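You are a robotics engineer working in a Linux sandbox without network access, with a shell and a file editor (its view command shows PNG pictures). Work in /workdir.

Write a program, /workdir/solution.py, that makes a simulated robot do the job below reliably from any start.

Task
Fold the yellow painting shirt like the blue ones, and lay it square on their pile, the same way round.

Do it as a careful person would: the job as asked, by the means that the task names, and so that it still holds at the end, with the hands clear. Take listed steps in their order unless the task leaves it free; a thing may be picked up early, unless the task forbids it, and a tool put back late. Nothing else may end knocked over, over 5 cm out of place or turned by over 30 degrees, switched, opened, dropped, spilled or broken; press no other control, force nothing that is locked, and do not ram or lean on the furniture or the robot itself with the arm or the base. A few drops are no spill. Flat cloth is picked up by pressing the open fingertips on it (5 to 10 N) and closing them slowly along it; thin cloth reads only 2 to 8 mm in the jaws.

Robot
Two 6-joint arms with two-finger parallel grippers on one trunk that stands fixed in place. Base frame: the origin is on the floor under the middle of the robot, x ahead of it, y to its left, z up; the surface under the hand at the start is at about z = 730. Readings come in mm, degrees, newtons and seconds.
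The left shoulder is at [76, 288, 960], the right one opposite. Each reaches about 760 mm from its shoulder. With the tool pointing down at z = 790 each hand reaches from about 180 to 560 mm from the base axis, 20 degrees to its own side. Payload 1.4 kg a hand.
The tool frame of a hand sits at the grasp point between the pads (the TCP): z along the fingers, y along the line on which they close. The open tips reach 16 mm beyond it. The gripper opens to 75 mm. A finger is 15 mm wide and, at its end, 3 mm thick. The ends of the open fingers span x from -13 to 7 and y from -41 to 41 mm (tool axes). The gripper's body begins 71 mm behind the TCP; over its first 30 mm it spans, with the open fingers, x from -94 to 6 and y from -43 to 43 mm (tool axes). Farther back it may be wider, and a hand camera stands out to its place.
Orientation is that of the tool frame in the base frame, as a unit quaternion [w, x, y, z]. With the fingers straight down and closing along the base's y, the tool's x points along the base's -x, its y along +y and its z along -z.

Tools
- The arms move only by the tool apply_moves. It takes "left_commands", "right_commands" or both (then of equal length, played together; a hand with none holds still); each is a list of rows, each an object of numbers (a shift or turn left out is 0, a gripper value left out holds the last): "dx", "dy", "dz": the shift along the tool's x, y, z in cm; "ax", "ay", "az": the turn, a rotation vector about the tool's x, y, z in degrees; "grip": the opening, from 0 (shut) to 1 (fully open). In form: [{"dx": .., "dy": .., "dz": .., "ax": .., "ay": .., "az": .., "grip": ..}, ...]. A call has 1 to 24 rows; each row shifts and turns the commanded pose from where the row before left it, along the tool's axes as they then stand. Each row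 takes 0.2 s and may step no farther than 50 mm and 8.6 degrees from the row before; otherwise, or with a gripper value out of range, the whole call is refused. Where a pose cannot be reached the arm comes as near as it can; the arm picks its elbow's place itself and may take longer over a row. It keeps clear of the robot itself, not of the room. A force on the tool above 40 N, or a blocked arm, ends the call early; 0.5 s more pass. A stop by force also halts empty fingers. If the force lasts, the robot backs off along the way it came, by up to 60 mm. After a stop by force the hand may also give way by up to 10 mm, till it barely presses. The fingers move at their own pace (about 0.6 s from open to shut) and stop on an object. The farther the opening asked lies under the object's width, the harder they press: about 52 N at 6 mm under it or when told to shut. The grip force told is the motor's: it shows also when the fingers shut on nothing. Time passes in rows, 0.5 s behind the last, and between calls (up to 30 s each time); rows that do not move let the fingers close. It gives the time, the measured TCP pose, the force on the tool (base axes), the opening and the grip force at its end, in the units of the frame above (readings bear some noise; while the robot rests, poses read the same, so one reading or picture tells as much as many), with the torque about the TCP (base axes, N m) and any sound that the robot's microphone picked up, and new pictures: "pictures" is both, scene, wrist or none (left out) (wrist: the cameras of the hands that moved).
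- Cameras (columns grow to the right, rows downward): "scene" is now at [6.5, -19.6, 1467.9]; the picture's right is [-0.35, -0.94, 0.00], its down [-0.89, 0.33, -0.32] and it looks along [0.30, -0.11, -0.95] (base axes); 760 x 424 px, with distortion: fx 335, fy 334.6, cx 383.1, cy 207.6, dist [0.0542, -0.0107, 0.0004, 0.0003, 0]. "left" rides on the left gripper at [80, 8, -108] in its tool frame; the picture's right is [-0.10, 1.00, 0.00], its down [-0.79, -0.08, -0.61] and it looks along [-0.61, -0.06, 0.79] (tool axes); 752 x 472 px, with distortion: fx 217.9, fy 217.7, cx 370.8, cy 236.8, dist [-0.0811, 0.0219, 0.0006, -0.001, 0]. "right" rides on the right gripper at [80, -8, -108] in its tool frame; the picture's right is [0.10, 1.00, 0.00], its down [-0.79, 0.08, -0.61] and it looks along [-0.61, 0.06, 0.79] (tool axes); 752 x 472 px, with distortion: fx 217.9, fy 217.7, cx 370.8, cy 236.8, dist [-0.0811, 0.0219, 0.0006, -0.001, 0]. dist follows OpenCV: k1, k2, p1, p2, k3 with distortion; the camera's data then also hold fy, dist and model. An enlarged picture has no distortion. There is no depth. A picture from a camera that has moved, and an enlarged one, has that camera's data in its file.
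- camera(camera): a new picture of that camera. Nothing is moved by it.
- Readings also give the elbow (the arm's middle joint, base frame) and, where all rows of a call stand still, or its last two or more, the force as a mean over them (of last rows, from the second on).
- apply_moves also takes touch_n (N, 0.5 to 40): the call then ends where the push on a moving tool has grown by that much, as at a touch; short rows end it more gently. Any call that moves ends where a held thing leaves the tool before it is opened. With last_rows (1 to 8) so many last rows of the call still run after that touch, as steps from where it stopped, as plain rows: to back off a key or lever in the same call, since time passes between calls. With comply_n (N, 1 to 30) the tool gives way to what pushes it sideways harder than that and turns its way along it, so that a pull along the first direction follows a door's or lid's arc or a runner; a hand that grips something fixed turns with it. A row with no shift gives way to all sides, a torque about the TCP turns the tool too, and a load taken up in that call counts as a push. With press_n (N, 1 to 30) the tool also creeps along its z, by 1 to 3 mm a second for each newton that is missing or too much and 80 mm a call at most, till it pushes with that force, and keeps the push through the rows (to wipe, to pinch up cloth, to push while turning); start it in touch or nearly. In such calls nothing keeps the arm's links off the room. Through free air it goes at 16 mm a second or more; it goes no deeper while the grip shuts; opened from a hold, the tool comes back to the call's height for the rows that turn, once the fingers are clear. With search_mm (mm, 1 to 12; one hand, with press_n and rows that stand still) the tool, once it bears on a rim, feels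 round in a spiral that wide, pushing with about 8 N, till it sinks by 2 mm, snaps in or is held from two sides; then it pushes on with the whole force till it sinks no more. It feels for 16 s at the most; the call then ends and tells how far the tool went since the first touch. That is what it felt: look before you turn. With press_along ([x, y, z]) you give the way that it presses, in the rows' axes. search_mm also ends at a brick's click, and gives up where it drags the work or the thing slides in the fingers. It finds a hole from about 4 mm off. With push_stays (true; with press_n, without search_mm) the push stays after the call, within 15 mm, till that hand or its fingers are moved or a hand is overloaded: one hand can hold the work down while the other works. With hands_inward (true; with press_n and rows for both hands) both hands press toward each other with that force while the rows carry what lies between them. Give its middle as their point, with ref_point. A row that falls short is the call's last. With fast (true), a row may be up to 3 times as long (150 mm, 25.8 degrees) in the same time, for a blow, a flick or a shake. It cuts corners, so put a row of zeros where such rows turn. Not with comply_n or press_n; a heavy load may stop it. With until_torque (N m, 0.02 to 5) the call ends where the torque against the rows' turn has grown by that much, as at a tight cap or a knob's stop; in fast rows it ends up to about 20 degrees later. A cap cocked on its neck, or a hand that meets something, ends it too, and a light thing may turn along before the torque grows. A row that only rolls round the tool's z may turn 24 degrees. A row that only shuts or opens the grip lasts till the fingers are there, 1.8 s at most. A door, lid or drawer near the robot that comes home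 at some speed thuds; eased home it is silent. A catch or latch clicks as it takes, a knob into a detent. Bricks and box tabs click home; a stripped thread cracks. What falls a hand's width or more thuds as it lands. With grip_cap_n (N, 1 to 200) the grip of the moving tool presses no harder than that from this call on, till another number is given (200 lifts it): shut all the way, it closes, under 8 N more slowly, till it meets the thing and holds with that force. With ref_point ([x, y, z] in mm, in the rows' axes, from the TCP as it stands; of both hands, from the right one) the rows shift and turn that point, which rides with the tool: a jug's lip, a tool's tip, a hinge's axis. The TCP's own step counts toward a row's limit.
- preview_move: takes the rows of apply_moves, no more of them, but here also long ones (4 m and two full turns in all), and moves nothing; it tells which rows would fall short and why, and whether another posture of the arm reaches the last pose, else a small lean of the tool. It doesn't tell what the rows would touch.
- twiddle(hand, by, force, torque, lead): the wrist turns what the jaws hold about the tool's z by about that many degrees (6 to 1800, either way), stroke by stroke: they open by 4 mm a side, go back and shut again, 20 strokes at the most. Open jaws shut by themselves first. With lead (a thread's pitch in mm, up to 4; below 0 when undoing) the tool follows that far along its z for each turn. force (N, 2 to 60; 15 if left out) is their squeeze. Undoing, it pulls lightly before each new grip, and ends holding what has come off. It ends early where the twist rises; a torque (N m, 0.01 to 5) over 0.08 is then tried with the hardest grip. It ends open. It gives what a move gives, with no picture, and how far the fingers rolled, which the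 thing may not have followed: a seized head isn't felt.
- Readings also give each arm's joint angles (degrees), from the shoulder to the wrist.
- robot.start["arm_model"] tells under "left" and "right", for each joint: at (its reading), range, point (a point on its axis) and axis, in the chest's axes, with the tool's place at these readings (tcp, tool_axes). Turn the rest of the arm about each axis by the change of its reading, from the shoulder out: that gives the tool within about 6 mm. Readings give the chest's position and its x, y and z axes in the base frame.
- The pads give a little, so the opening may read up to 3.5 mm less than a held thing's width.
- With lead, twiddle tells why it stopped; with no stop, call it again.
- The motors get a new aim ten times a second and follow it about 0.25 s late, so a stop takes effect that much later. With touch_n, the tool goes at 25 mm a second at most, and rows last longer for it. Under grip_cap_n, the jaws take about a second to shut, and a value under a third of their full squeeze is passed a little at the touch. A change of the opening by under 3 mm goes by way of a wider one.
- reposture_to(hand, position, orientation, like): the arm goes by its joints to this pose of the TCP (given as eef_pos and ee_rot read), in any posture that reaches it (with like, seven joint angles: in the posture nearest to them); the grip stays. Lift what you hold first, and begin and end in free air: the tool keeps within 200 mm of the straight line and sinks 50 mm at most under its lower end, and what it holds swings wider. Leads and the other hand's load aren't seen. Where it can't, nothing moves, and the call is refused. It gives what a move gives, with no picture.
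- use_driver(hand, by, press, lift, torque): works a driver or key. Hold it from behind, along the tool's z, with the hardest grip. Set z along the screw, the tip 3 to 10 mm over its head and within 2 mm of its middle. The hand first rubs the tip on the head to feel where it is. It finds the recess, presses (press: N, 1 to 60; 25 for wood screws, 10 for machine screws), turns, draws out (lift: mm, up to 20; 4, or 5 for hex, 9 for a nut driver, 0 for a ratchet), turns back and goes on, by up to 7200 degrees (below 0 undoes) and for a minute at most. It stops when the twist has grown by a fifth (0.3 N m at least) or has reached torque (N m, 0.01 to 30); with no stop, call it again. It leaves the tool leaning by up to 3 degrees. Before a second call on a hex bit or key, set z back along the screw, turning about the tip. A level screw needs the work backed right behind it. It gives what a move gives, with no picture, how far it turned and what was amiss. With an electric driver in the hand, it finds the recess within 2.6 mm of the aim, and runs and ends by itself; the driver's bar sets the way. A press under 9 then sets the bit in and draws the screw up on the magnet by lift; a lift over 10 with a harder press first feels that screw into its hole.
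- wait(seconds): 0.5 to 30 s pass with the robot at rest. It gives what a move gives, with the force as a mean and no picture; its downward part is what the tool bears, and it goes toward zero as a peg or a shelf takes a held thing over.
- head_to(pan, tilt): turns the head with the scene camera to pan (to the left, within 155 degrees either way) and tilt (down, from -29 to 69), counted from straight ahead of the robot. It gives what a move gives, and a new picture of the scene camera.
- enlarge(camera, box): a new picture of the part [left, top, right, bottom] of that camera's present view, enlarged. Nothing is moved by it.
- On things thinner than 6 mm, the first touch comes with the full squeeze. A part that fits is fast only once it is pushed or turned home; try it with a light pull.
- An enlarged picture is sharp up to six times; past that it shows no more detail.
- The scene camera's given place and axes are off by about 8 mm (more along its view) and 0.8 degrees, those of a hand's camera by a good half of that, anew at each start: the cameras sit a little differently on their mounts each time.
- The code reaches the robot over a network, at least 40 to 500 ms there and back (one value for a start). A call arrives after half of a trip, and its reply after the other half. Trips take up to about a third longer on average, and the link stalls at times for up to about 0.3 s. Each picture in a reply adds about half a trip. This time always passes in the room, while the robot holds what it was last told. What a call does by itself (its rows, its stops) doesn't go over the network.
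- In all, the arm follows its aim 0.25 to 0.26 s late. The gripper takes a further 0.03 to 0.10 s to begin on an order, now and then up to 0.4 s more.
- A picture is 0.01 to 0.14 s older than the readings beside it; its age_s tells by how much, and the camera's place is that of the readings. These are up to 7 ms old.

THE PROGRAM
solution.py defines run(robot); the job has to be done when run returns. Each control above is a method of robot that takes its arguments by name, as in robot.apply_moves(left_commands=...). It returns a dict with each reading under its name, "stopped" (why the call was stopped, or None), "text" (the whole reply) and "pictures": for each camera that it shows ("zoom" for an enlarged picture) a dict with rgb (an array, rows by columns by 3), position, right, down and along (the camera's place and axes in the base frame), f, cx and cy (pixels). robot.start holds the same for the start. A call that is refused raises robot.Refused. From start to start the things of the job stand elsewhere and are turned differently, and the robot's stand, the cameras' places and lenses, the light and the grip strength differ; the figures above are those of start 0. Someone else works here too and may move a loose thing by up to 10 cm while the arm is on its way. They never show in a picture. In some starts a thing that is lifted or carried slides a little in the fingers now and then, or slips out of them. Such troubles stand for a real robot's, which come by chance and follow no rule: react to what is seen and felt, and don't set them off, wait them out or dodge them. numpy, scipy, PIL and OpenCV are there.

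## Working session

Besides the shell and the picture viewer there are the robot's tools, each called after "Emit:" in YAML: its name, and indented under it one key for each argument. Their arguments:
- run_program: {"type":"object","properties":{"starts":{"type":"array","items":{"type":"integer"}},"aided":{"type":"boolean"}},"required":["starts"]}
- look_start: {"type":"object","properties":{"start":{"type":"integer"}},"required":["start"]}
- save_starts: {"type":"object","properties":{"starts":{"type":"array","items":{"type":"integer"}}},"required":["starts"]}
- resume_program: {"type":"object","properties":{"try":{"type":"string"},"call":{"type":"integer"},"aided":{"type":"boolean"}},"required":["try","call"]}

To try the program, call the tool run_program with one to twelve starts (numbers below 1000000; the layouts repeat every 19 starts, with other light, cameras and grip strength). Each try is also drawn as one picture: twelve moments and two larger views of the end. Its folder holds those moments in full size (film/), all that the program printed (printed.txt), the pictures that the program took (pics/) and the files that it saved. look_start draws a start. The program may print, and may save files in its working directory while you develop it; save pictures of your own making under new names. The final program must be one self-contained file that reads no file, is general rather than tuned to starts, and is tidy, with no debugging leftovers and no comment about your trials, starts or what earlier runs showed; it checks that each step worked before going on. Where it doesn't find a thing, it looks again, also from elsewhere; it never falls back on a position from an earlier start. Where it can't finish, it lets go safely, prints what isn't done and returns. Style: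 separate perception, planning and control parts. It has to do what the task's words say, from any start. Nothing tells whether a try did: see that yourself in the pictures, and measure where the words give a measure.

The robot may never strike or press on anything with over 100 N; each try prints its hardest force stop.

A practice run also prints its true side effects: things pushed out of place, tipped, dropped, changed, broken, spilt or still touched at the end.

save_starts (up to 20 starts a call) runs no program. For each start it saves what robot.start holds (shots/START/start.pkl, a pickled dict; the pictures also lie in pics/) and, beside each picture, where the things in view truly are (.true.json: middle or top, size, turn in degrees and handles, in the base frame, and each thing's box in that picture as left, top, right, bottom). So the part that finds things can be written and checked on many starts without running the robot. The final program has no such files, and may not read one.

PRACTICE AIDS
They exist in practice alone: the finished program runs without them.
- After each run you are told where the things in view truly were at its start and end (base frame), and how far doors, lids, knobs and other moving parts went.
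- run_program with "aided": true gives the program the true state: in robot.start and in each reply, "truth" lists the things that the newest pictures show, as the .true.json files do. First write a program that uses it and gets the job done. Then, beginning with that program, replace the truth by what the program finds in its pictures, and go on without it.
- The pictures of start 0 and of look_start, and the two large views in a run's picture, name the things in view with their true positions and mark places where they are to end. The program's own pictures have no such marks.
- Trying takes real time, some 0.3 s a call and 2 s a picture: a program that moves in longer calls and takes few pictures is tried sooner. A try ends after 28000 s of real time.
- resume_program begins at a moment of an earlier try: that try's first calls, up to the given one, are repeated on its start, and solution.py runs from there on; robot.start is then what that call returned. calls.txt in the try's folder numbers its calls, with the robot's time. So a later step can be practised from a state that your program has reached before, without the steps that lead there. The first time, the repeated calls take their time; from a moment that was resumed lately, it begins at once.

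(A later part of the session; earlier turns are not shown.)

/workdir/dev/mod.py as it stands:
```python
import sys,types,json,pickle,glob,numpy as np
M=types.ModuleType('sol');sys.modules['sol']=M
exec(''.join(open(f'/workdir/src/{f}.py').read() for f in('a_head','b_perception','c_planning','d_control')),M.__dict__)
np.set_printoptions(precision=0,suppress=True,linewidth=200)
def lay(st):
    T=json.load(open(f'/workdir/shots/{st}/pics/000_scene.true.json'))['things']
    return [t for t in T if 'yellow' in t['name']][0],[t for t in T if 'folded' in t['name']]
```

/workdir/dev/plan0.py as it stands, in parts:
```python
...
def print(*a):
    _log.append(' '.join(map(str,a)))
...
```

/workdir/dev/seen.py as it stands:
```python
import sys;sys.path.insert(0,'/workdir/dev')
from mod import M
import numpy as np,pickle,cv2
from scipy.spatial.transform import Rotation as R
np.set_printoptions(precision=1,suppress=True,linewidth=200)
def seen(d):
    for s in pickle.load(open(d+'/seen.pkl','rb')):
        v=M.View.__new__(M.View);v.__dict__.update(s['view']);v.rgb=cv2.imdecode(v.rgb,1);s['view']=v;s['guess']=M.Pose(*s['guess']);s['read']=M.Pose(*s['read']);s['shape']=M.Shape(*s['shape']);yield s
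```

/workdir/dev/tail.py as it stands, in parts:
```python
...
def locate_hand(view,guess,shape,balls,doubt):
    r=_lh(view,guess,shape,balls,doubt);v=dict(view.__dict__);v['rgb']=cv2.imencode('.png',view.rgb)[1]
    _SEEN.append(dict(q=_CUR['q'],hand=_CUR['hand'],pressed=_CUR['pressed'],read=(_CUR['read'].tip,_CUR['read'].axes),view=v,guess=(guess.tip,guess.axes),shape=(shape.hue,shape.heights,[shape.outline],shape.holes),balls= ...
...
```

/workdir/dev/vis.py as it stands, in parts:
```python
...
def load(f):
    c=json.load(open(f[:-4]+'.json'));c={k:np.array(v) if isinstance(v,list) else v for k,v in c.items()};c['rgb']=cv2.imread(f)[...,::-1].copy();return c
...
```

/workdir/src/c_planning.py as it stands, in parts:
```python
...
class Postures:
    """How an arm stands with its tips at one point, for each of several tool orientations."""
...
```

```bash
cd /workdir; diff src_P1/d_control.py src/d_control.py | head -330
```

```text
6c6
< HEAD_PAN, HEAD_TILT = -8, 60
---
> HEAD_TURNS = ((-8, 60), (-25, 62), (12, 56))
9a10
> FINGER_TOLERANCE = 5.5
33,34c34,38
<     def blockers(self, camera):
<         return np.vstack([sight_blockers(hand, self.read(hand), self.opening(hand), hand == camera) for hand in BOTH])
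---
>     def true(self, hand):
>         return self.errors[hand].as_true(self.read(hand))
> 
>     def blockers(self, camera="scene"):
>         return np.vstack([sight_blockers(hand, self.true(hand), self.opening(hand), hand == camera) for hand in BOTH])
58c62
<         guess, turn, balls = error.as_true(read), error.turn(read), self.blockers(hand)
---
>         guess, turn = error.as_true(read), error.turn(read)
60d63
<         balls[:, :3] = guess.tip + (balls[:, :3] - read.tip) @ turn.T
62c65
<         true, fitting = locate_hand(view, guess, shape, balls, doubt)
---
>         true, fitting = locate_hand(view, guess, shape, self.blockers(hand), doubt)
122a126,132
>     def settle(self, keys):
>         """Ask for as much more as the soft arms have stayed behind these keys."""
>         lags = {hand: np.clip(key.tip - self.true(hand).tip, -15, 15) for hand, key in keys.items()}
>         if max(map(np.linalg.norm, lags.values())) > 5:
>             self.go_through({hand: [self.told[hand], replace(self.told[hand], tip=self.told[hand].tip + 0.8 * lag)]
>                              for hand, lag in lags.items()}, 10)
> 
125,127c135,137
<     def press(self, grips, opening, force):
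<         """Set the open fingertips down on the cloth, level, and push with this force."""
<         ways = self.route([{hand: key.raised(height) for hand, key in grips.items()} for height in (20, 0)])
---
>     def touch(self, grips, opening):
>         """Set the open fingertips lightly on the cloth, level. Gives the poses aimed at."""
>         ways = self.route([{hand: key.raised(height) for hand, key in grips.items()} for height in (24, 0)])
130c140
<             ways[hand][-2:] = [Pose(aim.tip + 20 * UP, aim.axes), aim, pushing(hand, Pose(aim.tip - 3 * UP, aim.axes), 3)]
---
>             ways[hand][-2:] = [Pose(aim.tip + 24 * UP, aim.axes), aim, pushing(hand, Pose(aim.tip - 3 * UP, aim.axes), 3)]
132,133d141
<         self.go_through({hand: [self.told[hand], pushing(hand, Pose(at(aim.tip, self.read(hand).tip[2]), aim.axes), force)]
<                          for hand, aim in aims.items()}, 12, pushes=True)
136,137c144,164
<     def shut(self, aims, opening):
<         """Close the jaws slowly along the cloth, and take the push off."""
---
>     def place_fingers(self, grips, shape, opening):
>         """Touch the cloth, and again while a hand's camera shows its fingers off their place."""
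>         aims, keys = {}, grips
>         for attempt in range(3):
>             aims.update(self.touch(keys, opening))
>             for hand in keys:
>                 self.errors[hand].tip[2] = grips[hand].tip[2] - self.read(hand).tip[2]
>                 self.sight(hand, shape)
>             keys = {hand: grips[hand].shifted(at(aims[hand].tip - self.read(hand).tip, 0)) for hand in keys
>                     if np.linalg.norm((self.true(hand).tip - grips[hand].tip)[:2]) > FINGER_TOLERANCE}
>             if not keys or attempt == 2:
>                 return aims
>             self.rise({hand: aims[hand] for hand in keys}, 22)
> 
>     def rise(self, aims, height):
>         self.go_through({hand: [self.told[hand], Pose(aim.tip + height * UP, aim.axes)] for hand, aim in aims.items()}, 25)
> 
>     def shut(self, aims, opening, force):
>         """Push the fingertips on the cloth, close them slowly along it, and take the push off."""
>         self.go_through({hand: [self.told[hand], pushing(hand, Pose(at(aim.tip, self.read(hand).tip[2]), aim.axes), force)]
>                          for hand, aim in aims.items()}, 12, pushes=True)
142c169
<         self.go_through({hand: [self.told[hand], Pose(aim.tip + 12 * UP, aim.axes)] for hand, aim in aims.items()}, 25)
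---
>         self.rise(aims, 12)
144c171
<     def pinch(self, grips, opening, thinnest):
---
>     def pinch(self, grips, shape, opening, thinnest):
148c175
<             self.shut(self.press(grips, wide, 7 + attempt), wide)
---
>             self.shut(self.place_fingers(grips, shape, wide), wide, 7 + attempt)
159c186
<     def let_go(self, hands, stroke):
---
>     def let_go(self, strokes, opening=28):
161,165c188,195
<         self.follow([{hand: replace(self.here(hand), tip=self.here(hand).tip + at(stroke, 0), firmness=10)
<                       for hand in hands}], max(4, np.linalg.norm(stroke) / 5), 28)
<         self.follow([{hand: replace(self.here(hand), firmness=3,
<                                     tip=self.here(hand).tip - back * self.told[hand].axes[:, 2] + height * UP)
<                       for hand in hands} for back, height in ((22, 4), (35, 22), (45, 60))], 20)
---
>         self.follow([{hand: replace(self.here(hand).shifted(stroke), firmness=10) for hand, stroke in strokes.items()}],
>                     max(20, *map(np.linalg.norm, strokes.values())) / 5, opening)
>         ways_out = {}
>         for hand, stroke in strokes.items():
>             back = -self.true(hand).axes[:, 2]
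>             ways_out[hand] = back if back @ stroke > -0.3 * np.linalg.norm(stroke) else UP
>         self.follow([{hand: replace(self.here(hand).shifted(back * way + height * UP), firmness=3)
>                       for hand, way in ways_out.items()} for back, height in ((22, 4), (35, 22), (45, 60))], 20)
172,177c202,205
< FLAT = (CLOTH_Z,)
< STRIP_HEIGHTS = (CLOTH_Z + 1, CLOTH_Z + 9)
< PACKET_HEIGHTS = (CLOTH_Z + 3, CLOTH_Z + 18)
< PILE_HEIGHTS = (TABLE_Z + 8, TABLE_Z + 22, PILE_TOP - 5)
< OPENINGS = (38, 30, 38, 46)
< STROKES = (10, 42, 30, 10)
---
> # For each stage: how wide the jaws open to pinch, and the least that they must then hold.
> PINCHES = {OPEN: (38, 2.1), HALF_FOLDED: (30, 1.2), STRIP: (38, 2.1), PACKET: (46, 2.5)}
> FLAP_RELEASE = 28
> MOST_HOLDS = 9
182a211,220
>         self.blue = None
> 
>     # ---- looking
> 
>     def find_pile(self, view):
>         """Note where the pile is, if all of it shows in this view."""
>         rig, blue = self.rig, find_cloth(view, BLUE_HUE, PILE_HEIGHTS)
>         if blue is not None and blue.area > 30e3:
>             self.blue = find_cloth(rig.look(blue.outline), BLUE_HUE, PILE_HEIGHTS) or blue
>             rig.room.pile = fit_rectangle(self.blue, 0)
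184a223
>         """Clear the view and find the pile and the shirt, with the head turned elsewhere if need be."""
187,189c226,236
<         view = rig.look(TABLE_AREA)
<         rig.room.pile = fit_rectangle(find_cloth(view, BLUE_HUE, PILE_HEIGHTS), 0)
<         return rig.look(find_cloth(view, YELLOW_HUE, FLAT).outline)
---
>         for attempt, (pan, tilt) in enumerate(HEAD_TURNS):
>             if attempt or rig.scene is None:
>                 rig.turn_head(pan, tilt)
>             view = rig.look(TABLE_AREA)
>             if self.blue is None:
>                 self.find_pile(view)
>             seen = find_cloth(view, YELLOW_HUE, RIM_HEIGHTS[OPEN])
>             shirt = seen and self.blue and recognise_shirt(rig.look(seen.outline), rig.blockers(), rig.room.pile)
>             if shirt:
>                 return shirt
>         return None
191c238,261
<     def take(self, grips, shape, opening, thinnest):
---
>     def calibrate(self, shirt):
>         """Correct the scene camera's place by the open shirt's size, and by where the hands see it."""
>         rig, camera = self.rig, self.rig.scene
>         shift = camera.axes[2] * (camera.position[2] - CLOTH_Z) * (1 / shirt.scale - 1) / camera.axes[2, 2]
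>         shirt = self.shift_scene(shift, shirt)
>         middle = shirt.frame.to_base((150, 0))
>         rig.travel({hand: Key(at((350, middle[1] / 2 + y), 880), 0) for hand, y in zip(BOTH, (110, -110))}, FULL_OPENING)
>         if not all([rig.sight(hand, shirt.shape) for hand in BOTH]):
>             raise Trouble("a hand's camera did not find the shirt")
>         shift = at(-np.mean([error.tip for error in rig.errors.values()], 0), 0)
>         for error in rig.errors.values():
>             error.tip = error.tip + shift
>         return self.shift_scene(shift, shirt)
> 
>     def shift_scene(self, shift, shirt):
>         rig = self.rig
>         rig.scene_shift += shift
>         shirt.view.position += shift
>         rig.room.pile.origin += shift[:2]
>         return recognise_shirt(shirt.view, shirt.balls, rig.room.pile) or shirt
> 
>     # ---- the holds
> 
>     def take(self, grips, shirt):
192a263
>         opening, thinnest = PINCHES[shirt.stage]
194,196c265,267
<         for hand in grips:
<             rig.sight(hand, shape)
<         rig.pinch(grips, opening, thinnest)
---
>         if has_moved(rig.look(TABLE_AREA), shirt.shape):
>             raise Trouble("the shirt was moved")
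>         rig.pinch(grips, shirt.shape, opening, thinnest)
198c269
<     def fold_first_side(self, view):
---
>     def fold_first_side(self, shirt):
200,212c271,274
<         _, scale, _ = fit_cut(SHIRT_CUT, find_cloth(view, YELLOW_HUE, FLAT), view, rig.blockers("scene"))
<         shift = view.axes[2] * (view.position[2] - CLOTH_Z) * (1 / scale - 1) / view.axes[2, 2]
<         rig.scene_shift += shift
<         view.position += shift
<         seen = find_cloth(view, YELLOW_HUE, FLAT)
<         shirt, _, _ = fit_cut(SHIRT_CUT, seen, view, rig.blockers("scene"))
<         shape = Shape(YELLOW_HUE, FLAT, [shirt.to_base(SHIRT_CUT)], seen.holes)
<         middle = shirt.to_base((150, 0))
<         rig.travel({hand: Key(at((350, middle[1] / 2 + y), 880), 0) for hand, y in zip(BOTH, (110, -110))}, FULL_OPENING)
<         for hand in BOTH:
<             rig.sight(hand, shape)
<         plan = FirstFold(shirt, rig.room)
<         self.take(plan.grips, shape, OPENINGS[0], 2.1)
---
>         if not all(error.sightings for error in rig.errors.values()):
>             shirt = self.calibrate(shirt)
>         plan = FirstFold(shirt.frame, rig.room)
>         self.take(plan.grips, shirt)
215c277
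<         rig.let_go(BOTH, STROKES[0] * plan.outward)
---
>         rig.let_go(plan.strokes)
217c279
<     def fold_second_side(self, view):
---
>     def fold_second_side(self, shirt):
219,223c281,286
<         shape = find_cloth(view, YELLOW_HUE, (CLOTH_Z, CLOTH_Z + 4))
<         plan = SecondFold(fit_cut(HALF_FOLDED_CUT, shape, view, rig.blockers("scene"))[0], shape.outline, rig.room)
<         self.take(plan.grips, shape, OPENINGS[1], 1.2)
<         rig.carry(plan.lay(), 26)
<         rig.let_go(BOTH, STROKES[1] * plan.outward)
---
>         plan = SecondFold(shirt.frame, shirt.shape.outline, rig.room)
>         self.take(plan.grips, shirt)
>         way = plan.lay()
>         rig.carry(way, 26)
>         rig.settle(way[-1])
>         rig.let_go(plan.strokes, FLAP_RELEASE)
225c288
<     def fold_across(self, view):
---
>     def fold_across(self, shirt):
227,231c290,295
<         shape = find_cloth(view, YELLOW_HUE, STRIP_HEIGHTS)
<         plan = CrossFold(fit_rectangle(shape, -90), rig.room)
<         self.take(plan.grips, shape, OPENINGS[2], 2.1)
<         rig.carry(plan.lay(), 26)
<         rig.let_go(BOTH, STROKES[2] * plan.outward)
---
>         plan = CrossFold(shirt.frame, shirt.shape.outline, rig.room)
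>         self.take(plan.grips, shirt)
>         way = plan.lay()
>         rig.carry(way, 26)
>         rig.settle(way[-1])
>         rig.let_go(plan.strokes)
233c297
<     def stack(self, view):
---
>     def stack(self, shirt):
235,249c299,328
<         shape = find_cloth(view, YELLOW_HUE, PACKET_HEIGHTS)
<         blue = find_cloth(rig.look(rig.room.pile.origin + [[-130], [130]]), BLUE_HUE, PILE_HEIGHTS)
<         pile = fit_rectangle(blue, 0)
<         rig.travel({RIGHT: Key(at(pile.origin, 900), -40)}, FULL_OPENING)
<         before = rig.errors[RIGHT].tip
<         rig.sight(RIGHT, blue)
<         at_pile, rig.errors[RIGHT].tip = rig.errors[RIGHT].tip, before
<         plan = Tow(fit_rectangle(shape, 90), rig.room)
<         self.take(plan.grips, shape, OPENINGS[3], 2.5)
<         pile.origin = pile.origin + (rig.errors[RIGHT].tip - at_pile)[:2]
<         way = plan.onto(pile)
<         for part in (way[:5], way[5:8], way[8:]):
<             rig.carry(part, 22)
<             rig.look(part[-1][RIGHT].tip[:2] + [[-200, -120], [260, 340]])
<         rig.let_go(BOTH, -STROKES[3] * unit(pile.heading))
---
>         self.find_pile(rig.look(TABLE_AREA))
>         pile, before = rig.room.pile, replace(rig.errors[RIGHT])
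>         rig.travel({RIGHT: Key(at(pile.to_base((-20, -20)), 900), -40)}, FULL_OPENING)
>         rig.sight(RIGHT, self.blue)
>         error_at_pile, rig.errors[RIGHT] = rig.errors[RIGHT].tip, before
>         plan = Tow(shirt.frame, rig.room)
>         self.take(plan.grips, shirt)
>         change = at(error_at_pile - rig.errors[RIGHT].tip, 0)
>         for error in rig.errors.values():
>             error.tip = error.tip + change
>         way = plan.toward(pile)
>         rig.carry(way, 22)
>         rig.settle(way[-1])
>         self.square_up(plan, pile)
>         rig.let_go({hand: at(-10 * unit(pile.heading), 0) for hand in BOTH})
> 
>     def square_up(self, plan, pile):
>         """Look how the packet trails, and draw it the last of the way so that it comes to lie square."""
>         rig, expected = self.rig, plan.goal(pile, TOW_CURVE[-1][0])
>         view = rig.look(expected.surroundings(50))
>         shape = find_cloth(view, YELLOW_HUE, RIM_HEIGHTS[STACKED])
>         aim = plan.goal(pile)
>         if shape is not None:
>             rim = shape.open_rim(view, rig.blockers())
>             seen = refit_rectangle(expected, rim[expected.to_own(rim)[:, 0] > -50])
>             off = np.clip(expected.to_own(seen.origin) * (0.5, 1), (-10, -30), (10, 30))
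>             aim = Frame(aim.to_base(-off), aim.heading - np.clip(seen.heading - expected.heading, -12, 12))
>         last = plan.hands(aim, END_HEIGHT)
>         rig.carry([last], 8)
>         rig.settle(last)
252,258c331,341
<         self.rig.turn_head(HEAD_PAN, HEAD_TILT)
<         for step in (self.fold_first_side, self.fold_second_side, self.fold_across, self.stack)[STEPS]:
<             step(self.survey())
<         self.survey()
< 
< 
< STEPS = slice(0, 4)
---
>         """Gives None when the shirt lies on the pile, else what is not done."""
>         holds = {OPEN: self.fold_first_side, HALF_FOLDED: self.fold_second_side,
>                  STRIP: self.fold_across, PACKET: self.stack}
>         for _ in range(MOST_HOLDS):
>             shirt = self.survey()
>             if shirt is None:
>                 return "the pile or the shirt was not found, or the shirt lies crumpled"
>             if shirt.stage == STACKED:
>                 return None
>             holds[shirt.stage](shirt)
>         return f"the shirt is {shirt.stage}, and not on the pile"
262c345,346
<     Job(robot).run()
---
>     undone = Job(robot).run()
>     print("Not done: " + undone if undone else "Done: the shirt lies folded on the pile.")
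```

```bash
cd /workdir; cat > dev/c22.py <<'E'
from seen import *
import glob
from multiprocessing import Pool
def f(d):
    out=[]
    for s in seen(d):
        t,q=M.locate_hand(s['view'],s['guess'],s['shape'],s['balls'],M.FIRST_DOUBT)
        out.append(dict(hand=s['hand'],q=s['q'],rt=s['read'].tip,ra=s['read'].axes,tt=t.tip,ta=t.axes,fit=q))
    return d,out
if __name__=='__main__':
    res=dict(Pool(4).map(f,sorted(glob.glob('/workdir/runs/022_*'))))
    pickle.dump(res,open('/tmp/c22.pkl','wb'))
E
cd dev; nproc; time python3 c22.py; python3 - <<'E'
import pickle,numpy as np
from scipy.spatial.transform import Rotation as R
np.set_printoptions(precision=1,suppress=True,linewidth=220)
res=pickle.load(open('/tmp/c22.pkl','rb'))
names='first h1 h1e h2 h2e h3 h3hi h3b h3p h3e tow look y70 y40'.split()
for hi,h in enumerate(('left','right')):
    print(h)
    E=np.array([[np.r_[o['tt']-o['rt'],R.from_matrix(o['ta']@o['ra'].T).as_rotvec(degrees=True),o['fit']] for o in out[hi::2]] for out in res.values() if len(out)==28])
    print(E.shape)
    D=E-E.mean(1,keepdims=True)
    for i,n in enumerate(names): print('%6s'%n,'mean',E[:,i].mean(0),' sd of rel',D[:,i,:6].std(0), 'minfit %.2f'%E[:,i,6].min())
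E
```

```text
2
left
(8, 14, 7)
 first mean [2.1 2.4 2.  0.3 0.5 0.2 1. ]  sd of rel [8.9 8.4 3.7 0.4 0.3 0.5] minfit 1.00
    h1 mean [ 0.6  6.5 -1.9  1.4  0.2 -0.   1. ]  sd of rel [2.7 3.5 2.4 1.  0.9 0.5] minfit 0.97
   h1e mean [-2.4  3.9 -2.9 -0.7  0.2  0.2  0.9]  sd of rel [3.9 3.4 2.4 0.7 0.9 0.4] minfit 0.70
    h2 mean [-0.2  3.8 -2.  -0.4  0.2  0.4  0.9]  sd of rel [3.6 2.  2.8 0.7 0.7 0.5] minfit 0.63
   h2e mean [ 0.1  1.7 -1.4 -0.6 -0.3  0.1  1. ]  sd of rel [4.1 2.2 4.7 1.  0.8 0.8] minfit 0.87
    h3 mean [ 0.8  7.1 -9.2  1.3 -0.3  0.1  1. ]  sd of rel [3.3 2.1 3.  0.8 0.6 0.8] minfit 1.00
  h3hi mean [ -1.7   5.5 -10.9   1.6  -0.5  -0.1   1. ]  sd of rel [4.3 2.4 4.2 0.8 0.6 0.8] minfit 1.00
   h3b mean [  1.3   6.9 -10.2   1.5  -0.4   0.2   1. ]  sd of rel [4.4 2.1 3.9 0.8 0.7 0.8] minfit 1.00
   h3p mean [-0.5  5.5 -9.7  1.5 -0.3  0.2  1. ]  sd of rel [4.4 2.  4.5 0.6 0.6 0.6] minfit 1.00
   h3e mean [-0.7  3.6 -2.3  0.1  0.5 -0.   1. ]  sd of rel [1.6 5.8 4.1 1.3 1.8 1. ] minfit 0.97
   tow mean [-1.9  6.5 -5.1  1.   0.1  0.5  1. ]  sd of rel [1.9 1.6 3.4 0.5 0.3 0.5] minfit 1.00
  look mean [-2.4  4.3  0.7  0.3  0.5 -0.2  1. ]  sd of rel [1.4 1.7 2.8 0.4 0.3 0.6] minfit 1.00
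   y70 mean [ 0.9  6.9 -1.3  0.1  0.2  0.2  0.9]  sd of rel [2.1 2.3 3.6 0.7 0.4 0.6] minfit 0.53
   y40 mean [-2.   4.5 -0.8 -0.1  0.5 -0.3  1. ]  sd of rel [2.4 2.4 3.3 0.4 0.3 0.6] minfit 0.98
right
(8, 14, 7)
 first mean [ 3.9 -6.8  1.2 -1.1  1.3 -1.3  1. ]  sd of rel [8.4 7.1 1.8 0.5 0.5 0.2] minfit 0.99
    h1 mean [-1.2 -4.8 -6.2 -0.3  1.4 -1.   1. ]  sd of rel [1.6 1.6 1.2 0.8 0.3 0.4] minfit 0.98
   h1e mean [-0.8 -5.1 -3.5  1.   0.9 -0.7  1. ]  sd of rel [3.4 2.3 1.9 0.6 1.  0.3] minfit 0.98
    h2 mean [  1.2 -10.5  -5.   -2.1   0.1  -1.3   0.9]  sd of rel [3.  3.1 2.8 0.6 0.9 0.3] minfit 0.54
   h2e mean [-1.5 -7.  -3.5 -0.9  1.4 -1.2  1. ]  sd of rel [1.8 1.  1.2 0.5 0.2 0.2] minfit 0.89
    h3 mean [-1.4 -2.8 -5.1 -0.1  2.5 -1.3  0.9]  sd of rel [2.1 1.3 0.6 0.2 0.3 0.2] minfit 0.77
  h3hi mean [-1.2 -3.  -5.7  0.1  2.6 -1.4  1. ]  sd of rel [2.5 1.2 0.9 0.2 0.3 0.2] minfit 0.99
   h3b mean [-1.  -3.  -5.  -0.1  2.8 -1.4  1. ]  sd of rel [2.2 1.3 0.6 0.2 0.3 0.2] minfit 0.86
   h3p mean [-0.9 -1.9 -5.1  0.1  2.3 -0.9  1. ]  sd of rel [3.1 1.6 1.  0.3 0.5 0.3] minfit 0.97
   h3e mean [ 2.8 -5.4 -8.6 -1.1  1.4 -0.5  1. ]  sd of rel [3.5 1.9 3.8 0.9 0.7 0.7] minfit 0.98
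   tow mean [-1.1 -6.3 -5.7 -0.4  1.9 -0.9  1. ]  sd of rel [1.7 1.8 1.6 0.6 0.7 0.4] minfit 0.99
  look mean [ 0.4 -5.6  0.6 -0.9  1.4 -1.3  1. ]  sd of rel [2.  2.8 1.1 0.5 0.4 0.3] minfit 1.00
   y70 mean [ 0.8 -7.5  0.1 -1.   1.4 -1.2  0.8]  sd of rel [1.9 2.3 1.8 0.5 0.5 0.2] minfit 0.37
   y40 mean [-1.3 -4.4 -2.1 -0.9  0.7 -0.9  1. ]  sd of rel [2.3 2.6 1.6 0.4 0.4 0.3] minfit 0.99
real	0m30.188s
user	0m56.749s
sys	0m1.915s
```

```bash
cd /workdir; for d in runs/022_*; do echo $d; grep -E "touch" $d/log.txt | cut -c1-170; done; python3 - <<'E'
import pickle,numpy as np
from scipy.spatial.transform import Rotation as R
np.set_printoptions(precision=1,suppress=True,linewidth=220)
res=pickle.load(open('/tmp/c22.pkl','rb'))
for d,out in res.items():
    print(d[-7:],*[ (out[i]['tt']-out[i]['rt']) for i in (2,3,10,12,14,16,11,13,15,17)])
E
```

```text
runs/022_start52
12 26s touch/_cal | l [253. -67. 751.] F[-1.  0.  3.] w38.0 | r [581. -54. 755.] F[7. 4. 3.] w38.0
32 71s touch/_cal | l [ 380. -163.  762.] F[-3.  3.  4.] w37.7 | r [ 533. -162.  749.] F[ 0. -0.  4.] w38.0
runs/022_start53
12 19s touch/_cal | l [259. -55. 754.] F[-0. -0.  4.] w38.3 | r [582. -58. 753.] F[4. 2. 4.] w38.0
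32 54s touch/_cal | l [ 394. -148.  752.] F[ 4. -7.  1.] w38.3 | r [ 542. -159.  750.] F[-6. -2.  4.] w38.0
runs/022_start58
12 23s touch/_cal | l [258. -68. 752.] F[-2.  2.  5.] w37.6 | r [581. -54. 755.] F[-5. -3.  4.] w38.0
32 61s touch/_cal | l [ 391. -164.  761.] F[ 1. -3.  5.] w37.6 | r [ 543. -158.  752.] F[ 0. -0.  3.] w38.0
runs/022_start59
12 20s touch/_cal | l [263. -54. 754.] F[-3.  2.  6.] w38.3 | r [585. -52. 753.] F[-9. -5.  6.] w37.9
32 55s touch/_cal | l [ 399. -150.  750.] F[-4.  8.  5.] w38.0 | r [ 542. -156.  751.] F[-3. -1.  4.] w37.8
runs/022_start60
12 20s touch/_cal | l [262. -51. 752.] F[-3.  2.  6.] w38.1 | r [582. -64. 751.] F[7. 3. 3.] w38.1
32 55s touch/_cal | l [ 396. -150.  752.] F[-4.  7.  4.] w38.1 | r [ 537. -163.  749.] F[-2. -1.  4.] w38.1
runs/022_start61
12 23s touch/_cal | l [263. -56. 752.] F[-4.  4.  6.] w38.1 | r [582. -58. 758.] F[ 1. -0.  4.] w38.1
32 62s touch/_cal | l [ 395. -156.  755.] F[1. 1. 4.] w37.8 | r [ 536. -164.  753.] F[-10.  -3.   5.] w37.8
runs/022_start65
12 23s touch/_cal | l [261. -52. 750.] F[-2.  3.  6.] w38.4 | r [582. -58. 749.] F[-12.  -6.   6.] w38.4
32 64s touch/_cal | l [ 393. -149.  752.] F[-2.  2.  8.] w38.0 | r [ 535. -162.  748.] F[2. 1. 5.] w38.0
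runs/022_start75
12 19s touch/_cal | l [271. -47. 747.] F[ 3. -2.  4.] w38.0 | r [581. -64. 752.] F[ 2. -0.  5.] w38.0
32 52s touch/_cal | l [ 404. -141.  743.] F[-7. 12.  7.] w37.8 | r [ 539. -168.  750.] F[-6. -1.  4.] w38.0
start52 [ 6.6 20.3 -5.5] [-0.9 -7.6 -9.1] [  8.5  19.3 -21.4] [  9.2  18.2 -26.4] [ 12.4  19.  -25.1] [ 11.3  16.6 -26.6] [ 1.  -2.2 -6.2] [ 3.3 -2.8 -7.2] [ 2.9 -4.4 -6.3] [ 2.3 -1.  -5.9]
start53 [ 3.   6.6 -4.5] [-1.1 -4.7 -5.5] [ 2.3  5.6 -8.6] [ -1.7   3.5 -10.4] [ 2.   5.2 -9.4] [  1.6   3.4 -10.9] [-4.6 -5.  -5.8] [-4.7 -4.8 -6. ] [-4.4 -4.5 -5.8] [-5.1 -3.2 -5.8]
start58 [ 2.2 18.4 -2.4] [ -2.2  -8.1 -10.5] [  2.1  17.5 -17. ] [  0.1  16.5 -18.8] [  2.6  17.6 -18.1] [ -0.3  16.1 -17.9] [-6.8 -6.  -8.5] [-7.1 -5.9 -9.1] [-6.9 -5.8 -8.1] [-7.7 -3.9 -7.2]
start59 [-0.5  4.7 -4.2] [-2.9 -9.2 -4.2] [-2.6  2.1 -5.2] [-4.9  0.2 -6.8] [-2.9  2.1 -6.2] [-4.7  1.6 -3.7] [-5.2 -8.2 -3. ] [-5.6 -8.  -2.6] [-4.8 -7.8 -3.2] [-3.9 -8.5 -5. ]
start60 [ 1.7  0.4 -0.2] [ 0.2 -0.5 -2.4] [ 1.7  2.9 -7.8] [-1.7  0.8 -8.6] [ 1.3  3.1 -7.8] [-0.5  2.5 -5.7] [ 3.  -1.6 -0.8] [ 3.5 -1.8 -0.8] [ 2.6 -1.6 -0.6] [ 6.  -1.5 -2.3]
start61 [-1.9  5.7 -2.3] [ -1.2  -4.7 -10.8] [ 0.2  8.6 -9.9] [ -3.2   6.7 -10.8] [  0.3   8.8 -10.2] [-2.   7.1 -7.2] [ 0.8 -0.5 -8.6] [ 0.9 -0.3 -9.5] [ 0.9 -0.1 -8.5] [ 1.7  1.2 -8.8]
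start65 [ 0.3  1.7 -0.7] [-1.3 -3.7 -1.8] [ 0.8  3.7 -6.4] [-1.3  2.6 -9.1] [ 1.7  3.1 -8.3] [-1.3  1.3 -8.3] [ 2.4 -1.6 -3. ] [ 2.3 -1.9 -3.6] [ 2.7 -2.3 -2.6] [ 3.4 -0.5 -1. ]
start75 [-6.8 -5.7  4.6] [ 0.  -0.1 -5. ] [-6.2 -3.2  2.5] [-10.1  -4.6   3.4] [-7.1 -3.5  3.5] [-7.8 -4.9  2.9] [-1.7  2.6 -4.9] [-2.   1.9 -6.5] [-1.3  2.7 -5.2] [-3.7  2.2 -5. ]
```

```bash
cd /workdir/dev; cat > f22.py <<'E'
from seen import *
res=pickle.load(open('/tmp/c22.pkl','rb'))
names='first h1 h1e h2 h2e h3 h3hi h3b h3p h3e tow look y70 y40'.split()
def jac(o):
    arm=M.Postures(o['hand'],o['rt'],o['ra']);ax=arm.joint_axes[0];pt=arm.joint_points[0]
    J=np.vstack([np.radians(np.cross(ax,o['rt']-pt)).T,ax.T])
    # gravity torques (N m)
    masses=[(1.0,(pt[1]+pt[2])/2,1),(1.0,(pt[2]+pt[3])/2,2),(0.8,(pt[3]+pt[4])/2,3),(0.8,pt[4]+80*o['ra'][:,2],4)]
    tau=np.array([sum(m*9.8*np.cross(p-pt[j],[0,0,-1])@ax[j] for m,p,k in masses if k>=j)/1000 for j in range(6)])
    cam=o['ra']@[80,8 if o['hand']=='left' else -8,-124]
    C=np.zeros((6,6));C[:3,:3]=o['ra'];C[3:,3:]=o['ra'];C[:3,3:]=np.radians(np.cross(o['ra'].T,-cam)).T
    return J,tau,C
def err(o): return np.r_[o['tt']-o['rt'],R.from_matrix(o['ta']@o['ra'].T).as_rotvec(degrees=True)]
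if __name__=='__main__':
  W=1/np.array([2,2,2,.4,.4,.4])
  for useg in (0,1):
    rows=[];y=[];tag=[];n=len(res);N=4+n*27
    for k,(d,out) in enumerate(res.items()):
        for i,o in enumerate(out):
            if i<2 or o['fit']<.9: continue
            J,tau,C=jac(o);A=np.zeros((6,N));A[:,:4]=(J*tau)[:,1:5]*useg;b=4+k*27;hi=i%2
            A[:,b+12*hi:b+12*hi+6]=J;A[:,b+12*hi+6:b+12*hi+12]=C
            A[0,b+24]=A[1,b+25]=1;A[5,b+26]=1;A[:2,b+26]=np.radians([-(o['rt'][1]),o['rt'][0]-400])
            rows.append(A*W[:,None]);y.append(err(o)*W);tag.append((k,i))
    pr=np.r_[[10]*4,np.tile(np.r_[[2]*6,[3]*3,[.5]*3,[2]*6,[3]*3,[.5]*3,10,10,.6],n)]
    A=np.vstack(rows+[np.diag(1/pr)]);Y=np.r_[np.concatenate(y),np.zeros(N)]
    x=np.linalg.lstsq(A,Y,rcond=None)[0];r=((Y-A@x)[:-N]).reshape(-1,6)/W
    np.set_printoptions(precision=2)
    print('g',x[:4],'rms',r.std(0))
    for k in range(n): b=4+k*27;print(x[b:b+6],x[b+12:b+18],x[b+24:b+27],x[b+6:b+12])
    tag=np.array(tag)
    if useg:
      for i in range(2,28): print(names[i//2],i%2,r[tag[:,1]==i].mean(0),r[tag[:,1]==i].std(0))
E
python3 f22.py
```

```text
g [ 0. -0. -0. -0.] rms [1.46 1.55 2.21 0.51 0.46 0.34]
[ 1.43  1.01  0.26  4.56 -0.57 -2.38] [ 1.63  0.3   0.56  1.49 -1.59 -3.62] [13.63 -7.27 -0.47] [ 1.53  0.03 -1.54 -0.46 -0.54 -0.14]
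[-0.25  0.77 -0.2   1.05  2.58 -0.93] [-0.01  0.46 -0.06  0.93 -0.43  3.54] [ 1.58 -4.08 -0.29] [ 1.26  0.05 -0.98 -0.44 -0.11 -0.06]
[ 1.03  1.74 -0.85  3.21 -0.39 -1.04] [-1.    0.44  0.43  2.05  1.3  -0.39] [ 5.37  1.34 -0.53] [ 1.    0.13 -3.79  0.51 -0.22 -0.07]
[-1.37  0.39  0.43 -0.84  2.3   3.23] [-0.84  0.31 -0.18  1.69 -0.14  4.09] [ 2.62  0.62 -0.13] [ 1.55  0.33 -2.19 -0.68 -0.4   0.19]
[-0.24  0.58  0.4  -0.86 -0.11  2.35] [-0.26  0.    0.13  0.7  -0.66  1.66] [3.56 0.81 1.14] [ 4.33 -0.09 -3.5  -0.35 -0.91  0.17]
[-0.35  0.57  0.82 -1.82 -1.64  3.41] [-1.4   0.95 -0.55  2.94 -0.34 -0.26] [2.7  9.94 1.74] [ 2.87 -0.05 -3.4  -0.67 -0.83  0.23]
[ 1.12  0.55  0.37 -1.17 -1.71 -1.32] [-0.61 -0.36  1.35 -2.07  1.36 -1.41] [-2.68 -1.83 -0.13] [ 1.55  0.59 -2.91 -0.33 -0.29 -0.11]
[-1.13 -0.16  0.67 -4.   -2.07  1.28] [-2.12 -0.33  1.33  0.44 -0.72  3.4 ] [-3.77 15.07  1.94] [ 1.94 -1.42 -3.09 -1.07 -0.38  0.17]
g [ 0.05  0.18  0.05 -1.72] rms [1.44 1.43 2.   0.49 0.44 0.33]
[ 1.17  0.33 -0.66  4.62 -0.5  -2.55] [ 1.47 -0.87  0.32  1.26 -1.64 -3.7 ] [14.26 -5.86 -0.41] [ 1.29  0.18 -0.5  -0.45 -0.49 -0.16]
[-0.55  0.17 -1.15  1.06  2.69 -1.08] [-0.18 -0.72 -0.28  0.63 -0.47  3.51] [ 2.08 -2.68 -0.16] [ 0.63  0.49 -0.37 -0.44 -0.08 -0.09]
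[ 0.68  1.07 -1.51  2.95 -0.39 -1.23] [-1.03 -0.71  0.13  1.8   1.27 -0.35] [ 6.32  1.73 -0.46] [-0.24  1.25 -3.73  0.39 -0.19 -0.15]
[-1.6  -0.28 -0.48 -0.78  2.41  3.09] [-1.01 -0.87 -0.42  1.45 -0.18  4.02] [ 3.06  2.03 -0.04] [ 1.16  0.43 -1.25 -0.65 -0.36  0.17]
[-0.48 -0.08 -0.53 -0.8  -0.04  2.2 ] [-0.44 -1.16 -0.13  0.48 -0.7   1.58] [4.   2.23 1.23] [ 3.96  0.   -2.57 -0.32 -0.87  0.15]
[-0.62 -0.1  -0.08 -1.78 -1.59  3.26] [-1.58 -0.22 -0.78  2.69 -0.38 -0.31] [ 3.3  11.48  1.85] [ 2.45  0.04 -2.53 -0.65 -0.8   0.21]
[ 0.88 -0.11 -0.56 -1.12 -1.66 -1.48] [-0.78 -1.53  1.13 -2.33  1.35 -1.48] [-2.24 -0.38 -0.05] [ 1.17  0.67 -2.01 -0.3  -0.25 -0.13]
[-1.36 -0.84 -0.23 -3.95 -2.04  1.14] [-2.29 -1.48  1.05  0.23 -0.77  3.33] [-3.35 16.41  2.02] [ 1.52 -1.32 -2.2  -1.04 -0.34  0.15]
h1 0 [ 1.39  2.28  0.41  0.43 -0.19  0.15] [0.69 0.79 1.06 0.15 0.12 0.15]
h1 1 [-0.92  0.82  0.41  0.01 -0.52  0.02] [0.72 0.93 0.63 0.19 0.23 0.24]
h1e 0 [-1.46 -0.35  3.54 -0.27 -0.31  0.26] [0.77 0.83 1.95 0.27 0.1  0.22]
h1e 1 [-0.5  -0.79  1.32  1.2  -0.37  0.45] [1.92 0.78 1.34 0.43 0.66 0.29]
h2 0 [-0.26  0.37 -0.1   0.08  0.02  0.46] [0.07 0.55 0.47 0.08 0.11 0.16]
h2 1 [-1.96 -1.62 -4.36 -0.82 -0.84 -0.2 ] [1.22 1.47 1.45 0.31 0.16 0.09]
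h2e 0 [-0.1  -1.35  2.02 -0.08 -0.64  0.17] [0.81 0.61 1.31 0.2  0.13 0.21]
h2e 1 [-0.99 -1.4   0.24  0.06 -0.45 -0.09] [0.52 1.05 1.14 0.19 0.19 0.17]
h3 0 [ 1.1  -0.21 -1.74 -0.13 -0.21 -0.28] [0.69 0.62 1.33 0.31 0.13 0.19]
h3 1 [ 0.65  0.95 -0.65  0.21  0.55 -0.27] [0.86 0.87 0.65 0.16 0.18 0.21]
h3hi 0 [-1.8  -1.24 -2.84  0.12 -0.44 -0.45] [0.65 1.16 1.05 0.2  0.11 0.18]
h3hi 1 [ 0.35  0.79 -1.11  0.36  0.54 -0.3 ] [1.01 0.67 0.9  0.19 0.23 0.2 ]
h3b 0 [ 1.38 -0.31 -2.5   0.01 -0.35 -0.18] [0.45 0.41 0.98 0.2  0.11 0.14]
h3b 1 [ 0.94  0.91 -0.44  0.15  0.72 -0.3 ] [0.47 0.76 0.63 0.12 0.11 0.18]
h3p 0 [-1.02 -1.71 -2.18  0.45 -0.26  0.09] [1.51 0.68 1.44 0.14 0.16 0.25]
h3p 1 [ 1.45  1.35 -0.84  0.38  0.16  0.09] [1.35 0.51 0.71 0.15 0.12 0.27]
h3e 0 [ 1.69  0.19  0.2   0.13  0.29 -0.  ] [0.55 0.93 0.72 0.17 0.25 0.17]
h3e 1 [ 0.75  0.18 -0.16 -0.8  -0.46  0.2 ] [1.05 0.66 0.91 0.18 0.32 0.45]
tow 0 [-0.85 -0.08  0.83 -0.02  0.05  0.34] [0.54 1.22 0.57 0.1  0.16 0.43]
tow 1 [-0.2  -1.49  0.72  0.08 -0.27  0.02] [0.86 1.21 0.9  0.3  0.4  0.28]
look 0 [-1.3   0.34  2.58 -0.44  0.24 -0.02] [0.46 0.71 0.78 0.21 0.2  0.19]
look 1 [ 0.71 -0.27  2.65 -0.32  0.03 -0.18] [1.35 1.5  1.42 0.2  0.14 0.29]
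y70 0 [ 0.36  2.48  0.46 -0.    0.13  0.21] [0.43 0.71 0.52 0.04 0.06 0.13]
y70 1 [ 1.23 -1.19  1.53  0.06  0.21 -0.02] [0.67 0.62 0.54 0.09 0.18 0.11]
y40 0 [-0.05  1.6   0.25 -0.77 -0.13 -0.18] [0.93 1.33 1.05 0.33 0.3  0.19]
y40 1 [-0.99  0.26 -0.45 -0.62 -0.41  0.21] [1.41 0.54 0.87 0.25 0.21 0.21]
```

```bash
cd /workdir/dev; cat > g22.py <<'E'
from f22 import *
np.set_printoptions(precision=1)
def kal(os,q=(2,2,1.5),mean=(0,.4,.3,.5,0,0)):
    x=np.r_[mean,0,0,0.];P=np.diag(np.r_[1.1,.6,.6,2.5,2,3,10,10,3]**2)
    for o in os:
        if o['fit']<.6: continue
        H=np.c_[jac(o)[0],np.eye(6)[:,:3]];P[6:,6:]+=np.diag(np.square(q))
        S=H@P@H.T+np.diag(np.square([1,1,1.5,.5,.5,.4]));K=P@H.T@np.linalg.inv(S);x=x+K@(err(o)-H@x);P=P-K@H@P
    return x
for tr in (('look','h1'),('look','h1','h2'),('look','h3','h1','h2')):
  print(tr)
  for hi in (0,1):
    for n in ('h1e','h2','h2e','h3','h3e','tow'):
        a=[];b=[]
        for out in res.values():
            O=dict(zip(names,out[hi::2]));x=kal([O[t] for t in tr]);o=O[n]
            if o['fit']<.6: continue
            a.append(err(o)-np.c_[jac(o)[0],np.eye(6)[:,:3]]@x);b.append(err(o)-err(O[tr[-1]]))
        a=np.array(a);b=np.array(b)
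        print(' ',hi,'%4s'%n,'model',a.mean(0),a.std(0),' const',b.mean(0)[:3],b.std(0)[:3])
E
python3 g22.py
```

```text
('look', 'h1')
  0  h1e model [-0.5 -0.9 -0.9 -1.3 -0.6  0.2] [1.3 2.6 2.5 0.4 0.6 0.4]  const [-3.  -2.6 -1. ] [6.5 6.7 4.2]
  0   h2 model [ 2.  -1.1 -1.3 -1.1 -0.7  0.5] [1.2 1.4 1.2 0.5 0.5 0.1]  const [-0.8 -2.7 -0.1] [6.1 4.3 3.2]
  0  h2e model [ 2.2 -3.  -1.4 -1.1 -1.2  0.3] [1.3 1.6 1.9 0.7 0.6 0.2]  const [-0.5 -4.8  0.5] [6.5 5.4 3.9]
  0   h3 model [-0.5  0.8 -6.2  0.2 -0.6 -0.1] [1.2 1.  1.9 0.3 0.3 0.3]  const [ 0.3  0.6 -7.3] [1.3 2.  5.1]
  0  h3e model [ 0.1  0.1  0.6 -0.4 -0.3 -0.2] [1.5 2.5 1.6 0.3 0.5 0.2]  const [-1.3 -2.9 -0.4] [2.4 9.  4.5]
  0  tow model [-2.3  0.4 -2.2  0.  -0.3  0.4] [1.  2.  1.4 0.2 0.4 0.4]  const [-2.5 -0.  -3.2] [1.1 3.4 5.6]
  1  h1e model [-0.3 -0.8  0.6  1.4 -0.7  0.5] [3.2 1.8 1.6 0.6 1.  0.3]  const [ 0.4 -0.3  2.7] [3.9 2.8 1.7]
  1   h2 model [ 0.7 -3.1 -4.8 -0.7 -0.9 -0.1] [0.8 1.5 1.3 0.3 0.3 0.2]  const [ 2.6 -5.8  0. ] [3.4 4.1 3.7]
  1  h2e model [ 0.  -0.8 -0.3 -0.1 -0.2 -0. ] [1.8 1.  1.3 0.3 0.4 0.3]  const [-0.4 -2.2  2.6] [2.6 1.9 2.2]
  1   h3 model [ 0.7  1.5 -1.3  0.2  0.8 -0.2] [2.3 1.7 0.4 0.2 0.4 0.4]  const [-0.2  2.   1.1] [3.  2.  1.3]
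  1  h3e model [ 1.7 -0.4 -1.7 -0.7 -0.4  0.4] [1.8 1.5 1.1 0.2 0.2 0.6]  const [ 4.  -0.6 -2.4] [2.7 1.8 2.6]
  1  tow model [ 0.2 -1.3 -0.3  0.   0.1  0.2] [1.3 1.9 0.9 0.3 0.3 0.3]  const [ 0.1 -1.5  0.5] [1.6 2.  0.7]
('look', 'h1', 'h2')
  0  h1e model [-2.4  0.4 -0.5 -0.9 -0.4  0.1] [0.9 1.6 2.4 0.3 0.4 0.3]  const [-2.2  0.2 -0.9] [0.7 3.4 4.3]
  0   h2 model [ 0.1 -0.2 -0.3 -0.7 -0.5  0.3] [0.1 0.2 0.5 0.4 0.4 0.1]  const [0. 0. 0.] [0. 0. 0.]
  0  h2e model [ 0.3 -2.  -0.4 -0.9 -1.   0.1] [1.  0.7 1.2 0.5 0.4 0.2]  const [ 0.3 -2.1  0.6] [1.1 1.7 2.6]
  0   h3 model [-0.4  2.2 -6.1  0.8 -0.7  0. ] [1.4 1.2 1.9 0.3 0.3 0.4]  const [ 1.   3.3 -7.3] [6.8 3.4 5.2]
  0  h3e model [-1.1  0.7  0.3 -0.  -0.3 -0.1] [1.2 1.9 1.1 0.3 0.4 0.3]  const [-0.6 -0.2 -0.4] [4.4 5.7 6.6]
  0  tow model [-2.7  1.8 -2.1  0.6 -0.4  0.5] [1.2 1.9 1.1 0.2 0.3 0.4]  const [-1.7  2.7 -3.2] [5.4 2.8 5.7]
  1  h1e model [-1.1  0.2  2.9  1.6 -0.6  0.5] [2.8 2.2 1.7 0.6 1.1 0.3]  const [-1.9  5.4  1.5] [5.9 4.3 4.1]
  1   h2 model [ 0.1 -0.2 -1.8 -0.5 -0.5 -0.1] [0.1 0.1 0.5 0.2 0.2 0.1]  const [0. 0. 0.] [0. 0. 0.]
  1  h2e model [-0.2  0.4  1.8  0.2 -0.1  0. ] [1.6 0.8 0.8 0.3 0.3 0.3]  const [-2.7  3.5  1.5] [3.2 2.6 1.9]
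  1   h3 model [ 0.1  2.4  0.9  0.4  0.8 -0.1] [1.9 1.8 1.5 0.2 0.3 0.4]  const [-2.5  7.7 -0.1] [4.1 4.2 3.1]
  1  h3e model [ 1.7  0.2  0.5 -0.7 -0.4  0.5] [1.9 1.9 1.3 0.3 0.2 0.5]  const [ 1.7  5.1 -3.6] [3.5 4.3 6.1]
  1  tow model [ 0.  -0.5  1.9  0.1  0.1  0.3] [1.4 1.5 1.5 0.4 0.3 0.4]  const [-2.2  4.2 -0.7] [3.1 4.3 4.2]
('look', 'h3', 'h1', 'h2')
  0  h1e model [-2.3 -0.9  1.1 -1.1 -0.6  0.2] [0.9 1.3 2.4 0.4 0.4 0.4]  const [-2.2  0.2 -0.9] [0.7 3.4 4.3]
  0   h2 model [ 0.3 -0.3  0.2 -0.8 -0.7  0.4] [0.1 0.2 0.5 0.4 0.4 0.1]  const [0. 0. 0.] [0. 0. 0.]
  0  h2e model [ 0.7 -2.6  0.9 -0.8 -1.2  0.2] [1.1 0.5 1.1 0.5 0.4 0.2]  const [ 0.3 -2.1  0.6] [1.1 1.7 2.6]
  0   h3 model [-2.2  1.6 -4.4  0.3 -0.7 -0. ] [0.9 1.1 1.5 0.2 0.2 0.3]  const [ 1.   3.3 -7.3] [6.8 3.4 5.2]
  0  h3e model [-1.4  0.   1.2 -0.2 -0.1 -0.1] [1.2 1.8 1.4 0.3 0.4 0.2]  const [-0.6 -0.2 -0.4] [4.4 5.7 6.6]
  0  tow model [-4.   1.1 -0.8  0.2 -0.4  0.5] [1.3 1.8 0.9 0.2 0.3 0.4]  const [-1.7  2.7 -3.2] [5.4 2.8 5.7]
  1  h1e model [-1.3 -0.7  3.1  1.5 -0.8  0.6] [2.7 2.1 1.7 0.5 1.1 0.3]  const [-1.9  5.4  1.5] [5.9 4.3 4.1]
  1   h2 model [ 0.1 -0.1 -1.6 -0.5 -0.7 -0. ] [0.1 0.1 0.5 0.3 0.2 0.1]  const [0. 0. 0.] [0. 0. 0.]
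  1  h2e model [-0.1 -0.1  2.   0.1 -0.3  0.1] [1.3 0.6 0.7 0.3 0.3 0.2]  const [-2.7  3.5  1.5] [3.2 2.6 1.9]
  1   h3 model [ 0.1  1.6  1.2  0.3  0.6 -0.1] [1.5 1.4 1.5 0.2 0.3 0.2]  const [-2.5  7.7 -0.1] [4.1 4.2 3.1]
  1  h3e model [ 1.7 -0.5  1.  -0.8 -0.6  0.5] [1.9 1.6 1.2 0.3 0.2 0.5]  const [ 1.7  5.1 -3.6] [3.5 4.3 6.1]
  1  tow model [ 0.1 -1.3  2.3  0.1 -0.1  0.3] [1.2 1.5 1.4 0.3 0.3 0.3]  const [-2.2  4.2 -0.7] [3.1 4.3 4.2]
```

```bash
cd /workdir; cat dev/st.py dev/z.py dev/w.py dev/tr.py dev/dryall.sh; python3 dev/z.py 6 130 270 0.9 735 $(python3 dev/st.py 021 s)
```

```text
# st.py RUN stage(s) [starts] : the survey pictures at which the shirt was recognised at that stage
import sys,glob,re,os
run,stages=sys.argv[1],sys.argv[2];N={'o':'open','h':'folded on one side','s':'a strip','p':"'folded'",'e':'on the pile'}
for c in stages:
  for d in ([f'runs/{run}_start{s}' for s in sys.argv[3:]] or sorted(glob.glob(f'runs/{run}_start*'))):
    Z=sorted(glob.glob(d+'/pics/*zoom.png'));calls=[l for l in open(d+'/calls.txt')];en=[int(l.split()[0].rstrip(':.')) for l in calls if 'enlarge' in l];last=0;hit=None
    for l in open(d+'/log.txt'):
        m=re.match(r'(\d+) \d+s',l)
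        if m: last=int(m[1])
        if 'recognise' in l and N[c] in l:
            k=last+1
            k+=1 if c!='o' else 3
            hit=k
    if hit in en: print(Z[en.index(hit)])
import sys,os,glob;sys.path.insert(0,'/workdir/dev')
from vis import *
# z.py cols half_x half_y mm/px z files : ortho crops centred on the yellow cloth
cols=int(sys.argv[1]);hx,hy,s,z=map(float,sys.argv[2:6]);out=[]
if os.path.exists('/workdir/pics/m.png'): os.remove('/workdir/pics/m.png')
for f in sys.argv[6:]:
    p=load(f);c=ortho(p,z,(150,750),(-700,500),3);h=cv2.cvtColor(c,cv2.COLOR_BGR2HSV).astype(int)
    m=cv2.morphologyEx(((abs(h[...,0]-25)<8)&(h[...,1]>105)&(h[...,2]>70)).astype(np.uint8),cv2.MORPH_OPEN,np.ones((5,5)));r,q=np.nonzero(m)
    x,y=(750-3*r.mean(),500-3*q.mean()) if len(r) else (400,0);x,y=round(x),round(y)
    c=ortho(p,z,(x-hx,x+hx),(y-hy,y+hy),s);p=f.split('/');lab=p[1][:3]+'/'+p[1].split('start')[-1]+' '+p[-1][:3]+' %d,%d'%(x,y)
    cv2.putText(c,lab,(3,12),0,.42,(0,0,0),3);cv2.putText(c,lab,(3,12),0,.42,(255,255,255),1);out.append(c)
while len(out)%cols: out.append(out[0]*0)
cv2.imwrite('/workdir/pics/m.png',np.vstack([np.hstack(out[i:i+cols]) for i in range(0,len(out),cols)]))
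import sys,glob,re
for d in sorted(glob.glob(f'runs/{sys.argv[1]}_start*')):
    o=d.split('start')[-1]+': ';t=0;last=''
    for l in open(d+'/log.txt'):
        if ' touch/' in l: t+=1
        if ' shut/' in l: last=' '.join(h+w for h,w in re.findall(r'\| (.) .*? w([\d.]+)',l))
        elif last and '>' not in l: o+='t%d %s, '%(t,last);last='';t=0
        if 'fit_rectangle Y' in l: o+='|| '+' '.join(l.split()[-2:])+' '
        if 'one side' in l: o+='|| '
        if l.startswith('      >') and 'so far' not in l: o+='['+re.sub(r'stopped in row \d+ |; the comm.*|, approached.*','',l[8:].strip())[:40]+'] '
        if 'TROUBLE' in l: o+=l.strip()[:50]+' '
    print(o)
import sys,pickle,numpy as np,glob,re
np.set_printoptions(precision=0,suppress=True,linewidth=200)
for d in sys.argv[1:]:
    T=pickle.load(open(d+'/truth.pkl','rb'));print(d);last=None
    for n,t,*p in T:
        c=np.array(t['own_corners']).astype(int)
        if t['lies_open']>.95 or (last is not None and abs(c-last).max()<2): continue
        last=c;print(' ',n,'hem',c[0],c[1],'d%.0f'%np.linalg.norm(c[0]-c[1]),'slv',c[2],c[3],'neck',np.array(t['neck']).astype(int),'top',int(t['top_z']),*p)
cd /workdir; export OMP_NUM_THREADS=1
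python3 dev/dry2.py ${1:-0 1 2 3 4 5 6 7 8 9} > /tmp/a.txt 2>&1 & python3 dev/dry2.py ${2:-10 11 12 13 14 15 16 17 18} > /tmp/b.txt 2>&1; wait; cat /tmp/a.txt /tmp/b.txt | awk '{k=$1" "$2" "$3} k!=p{print} {p=k}'
```

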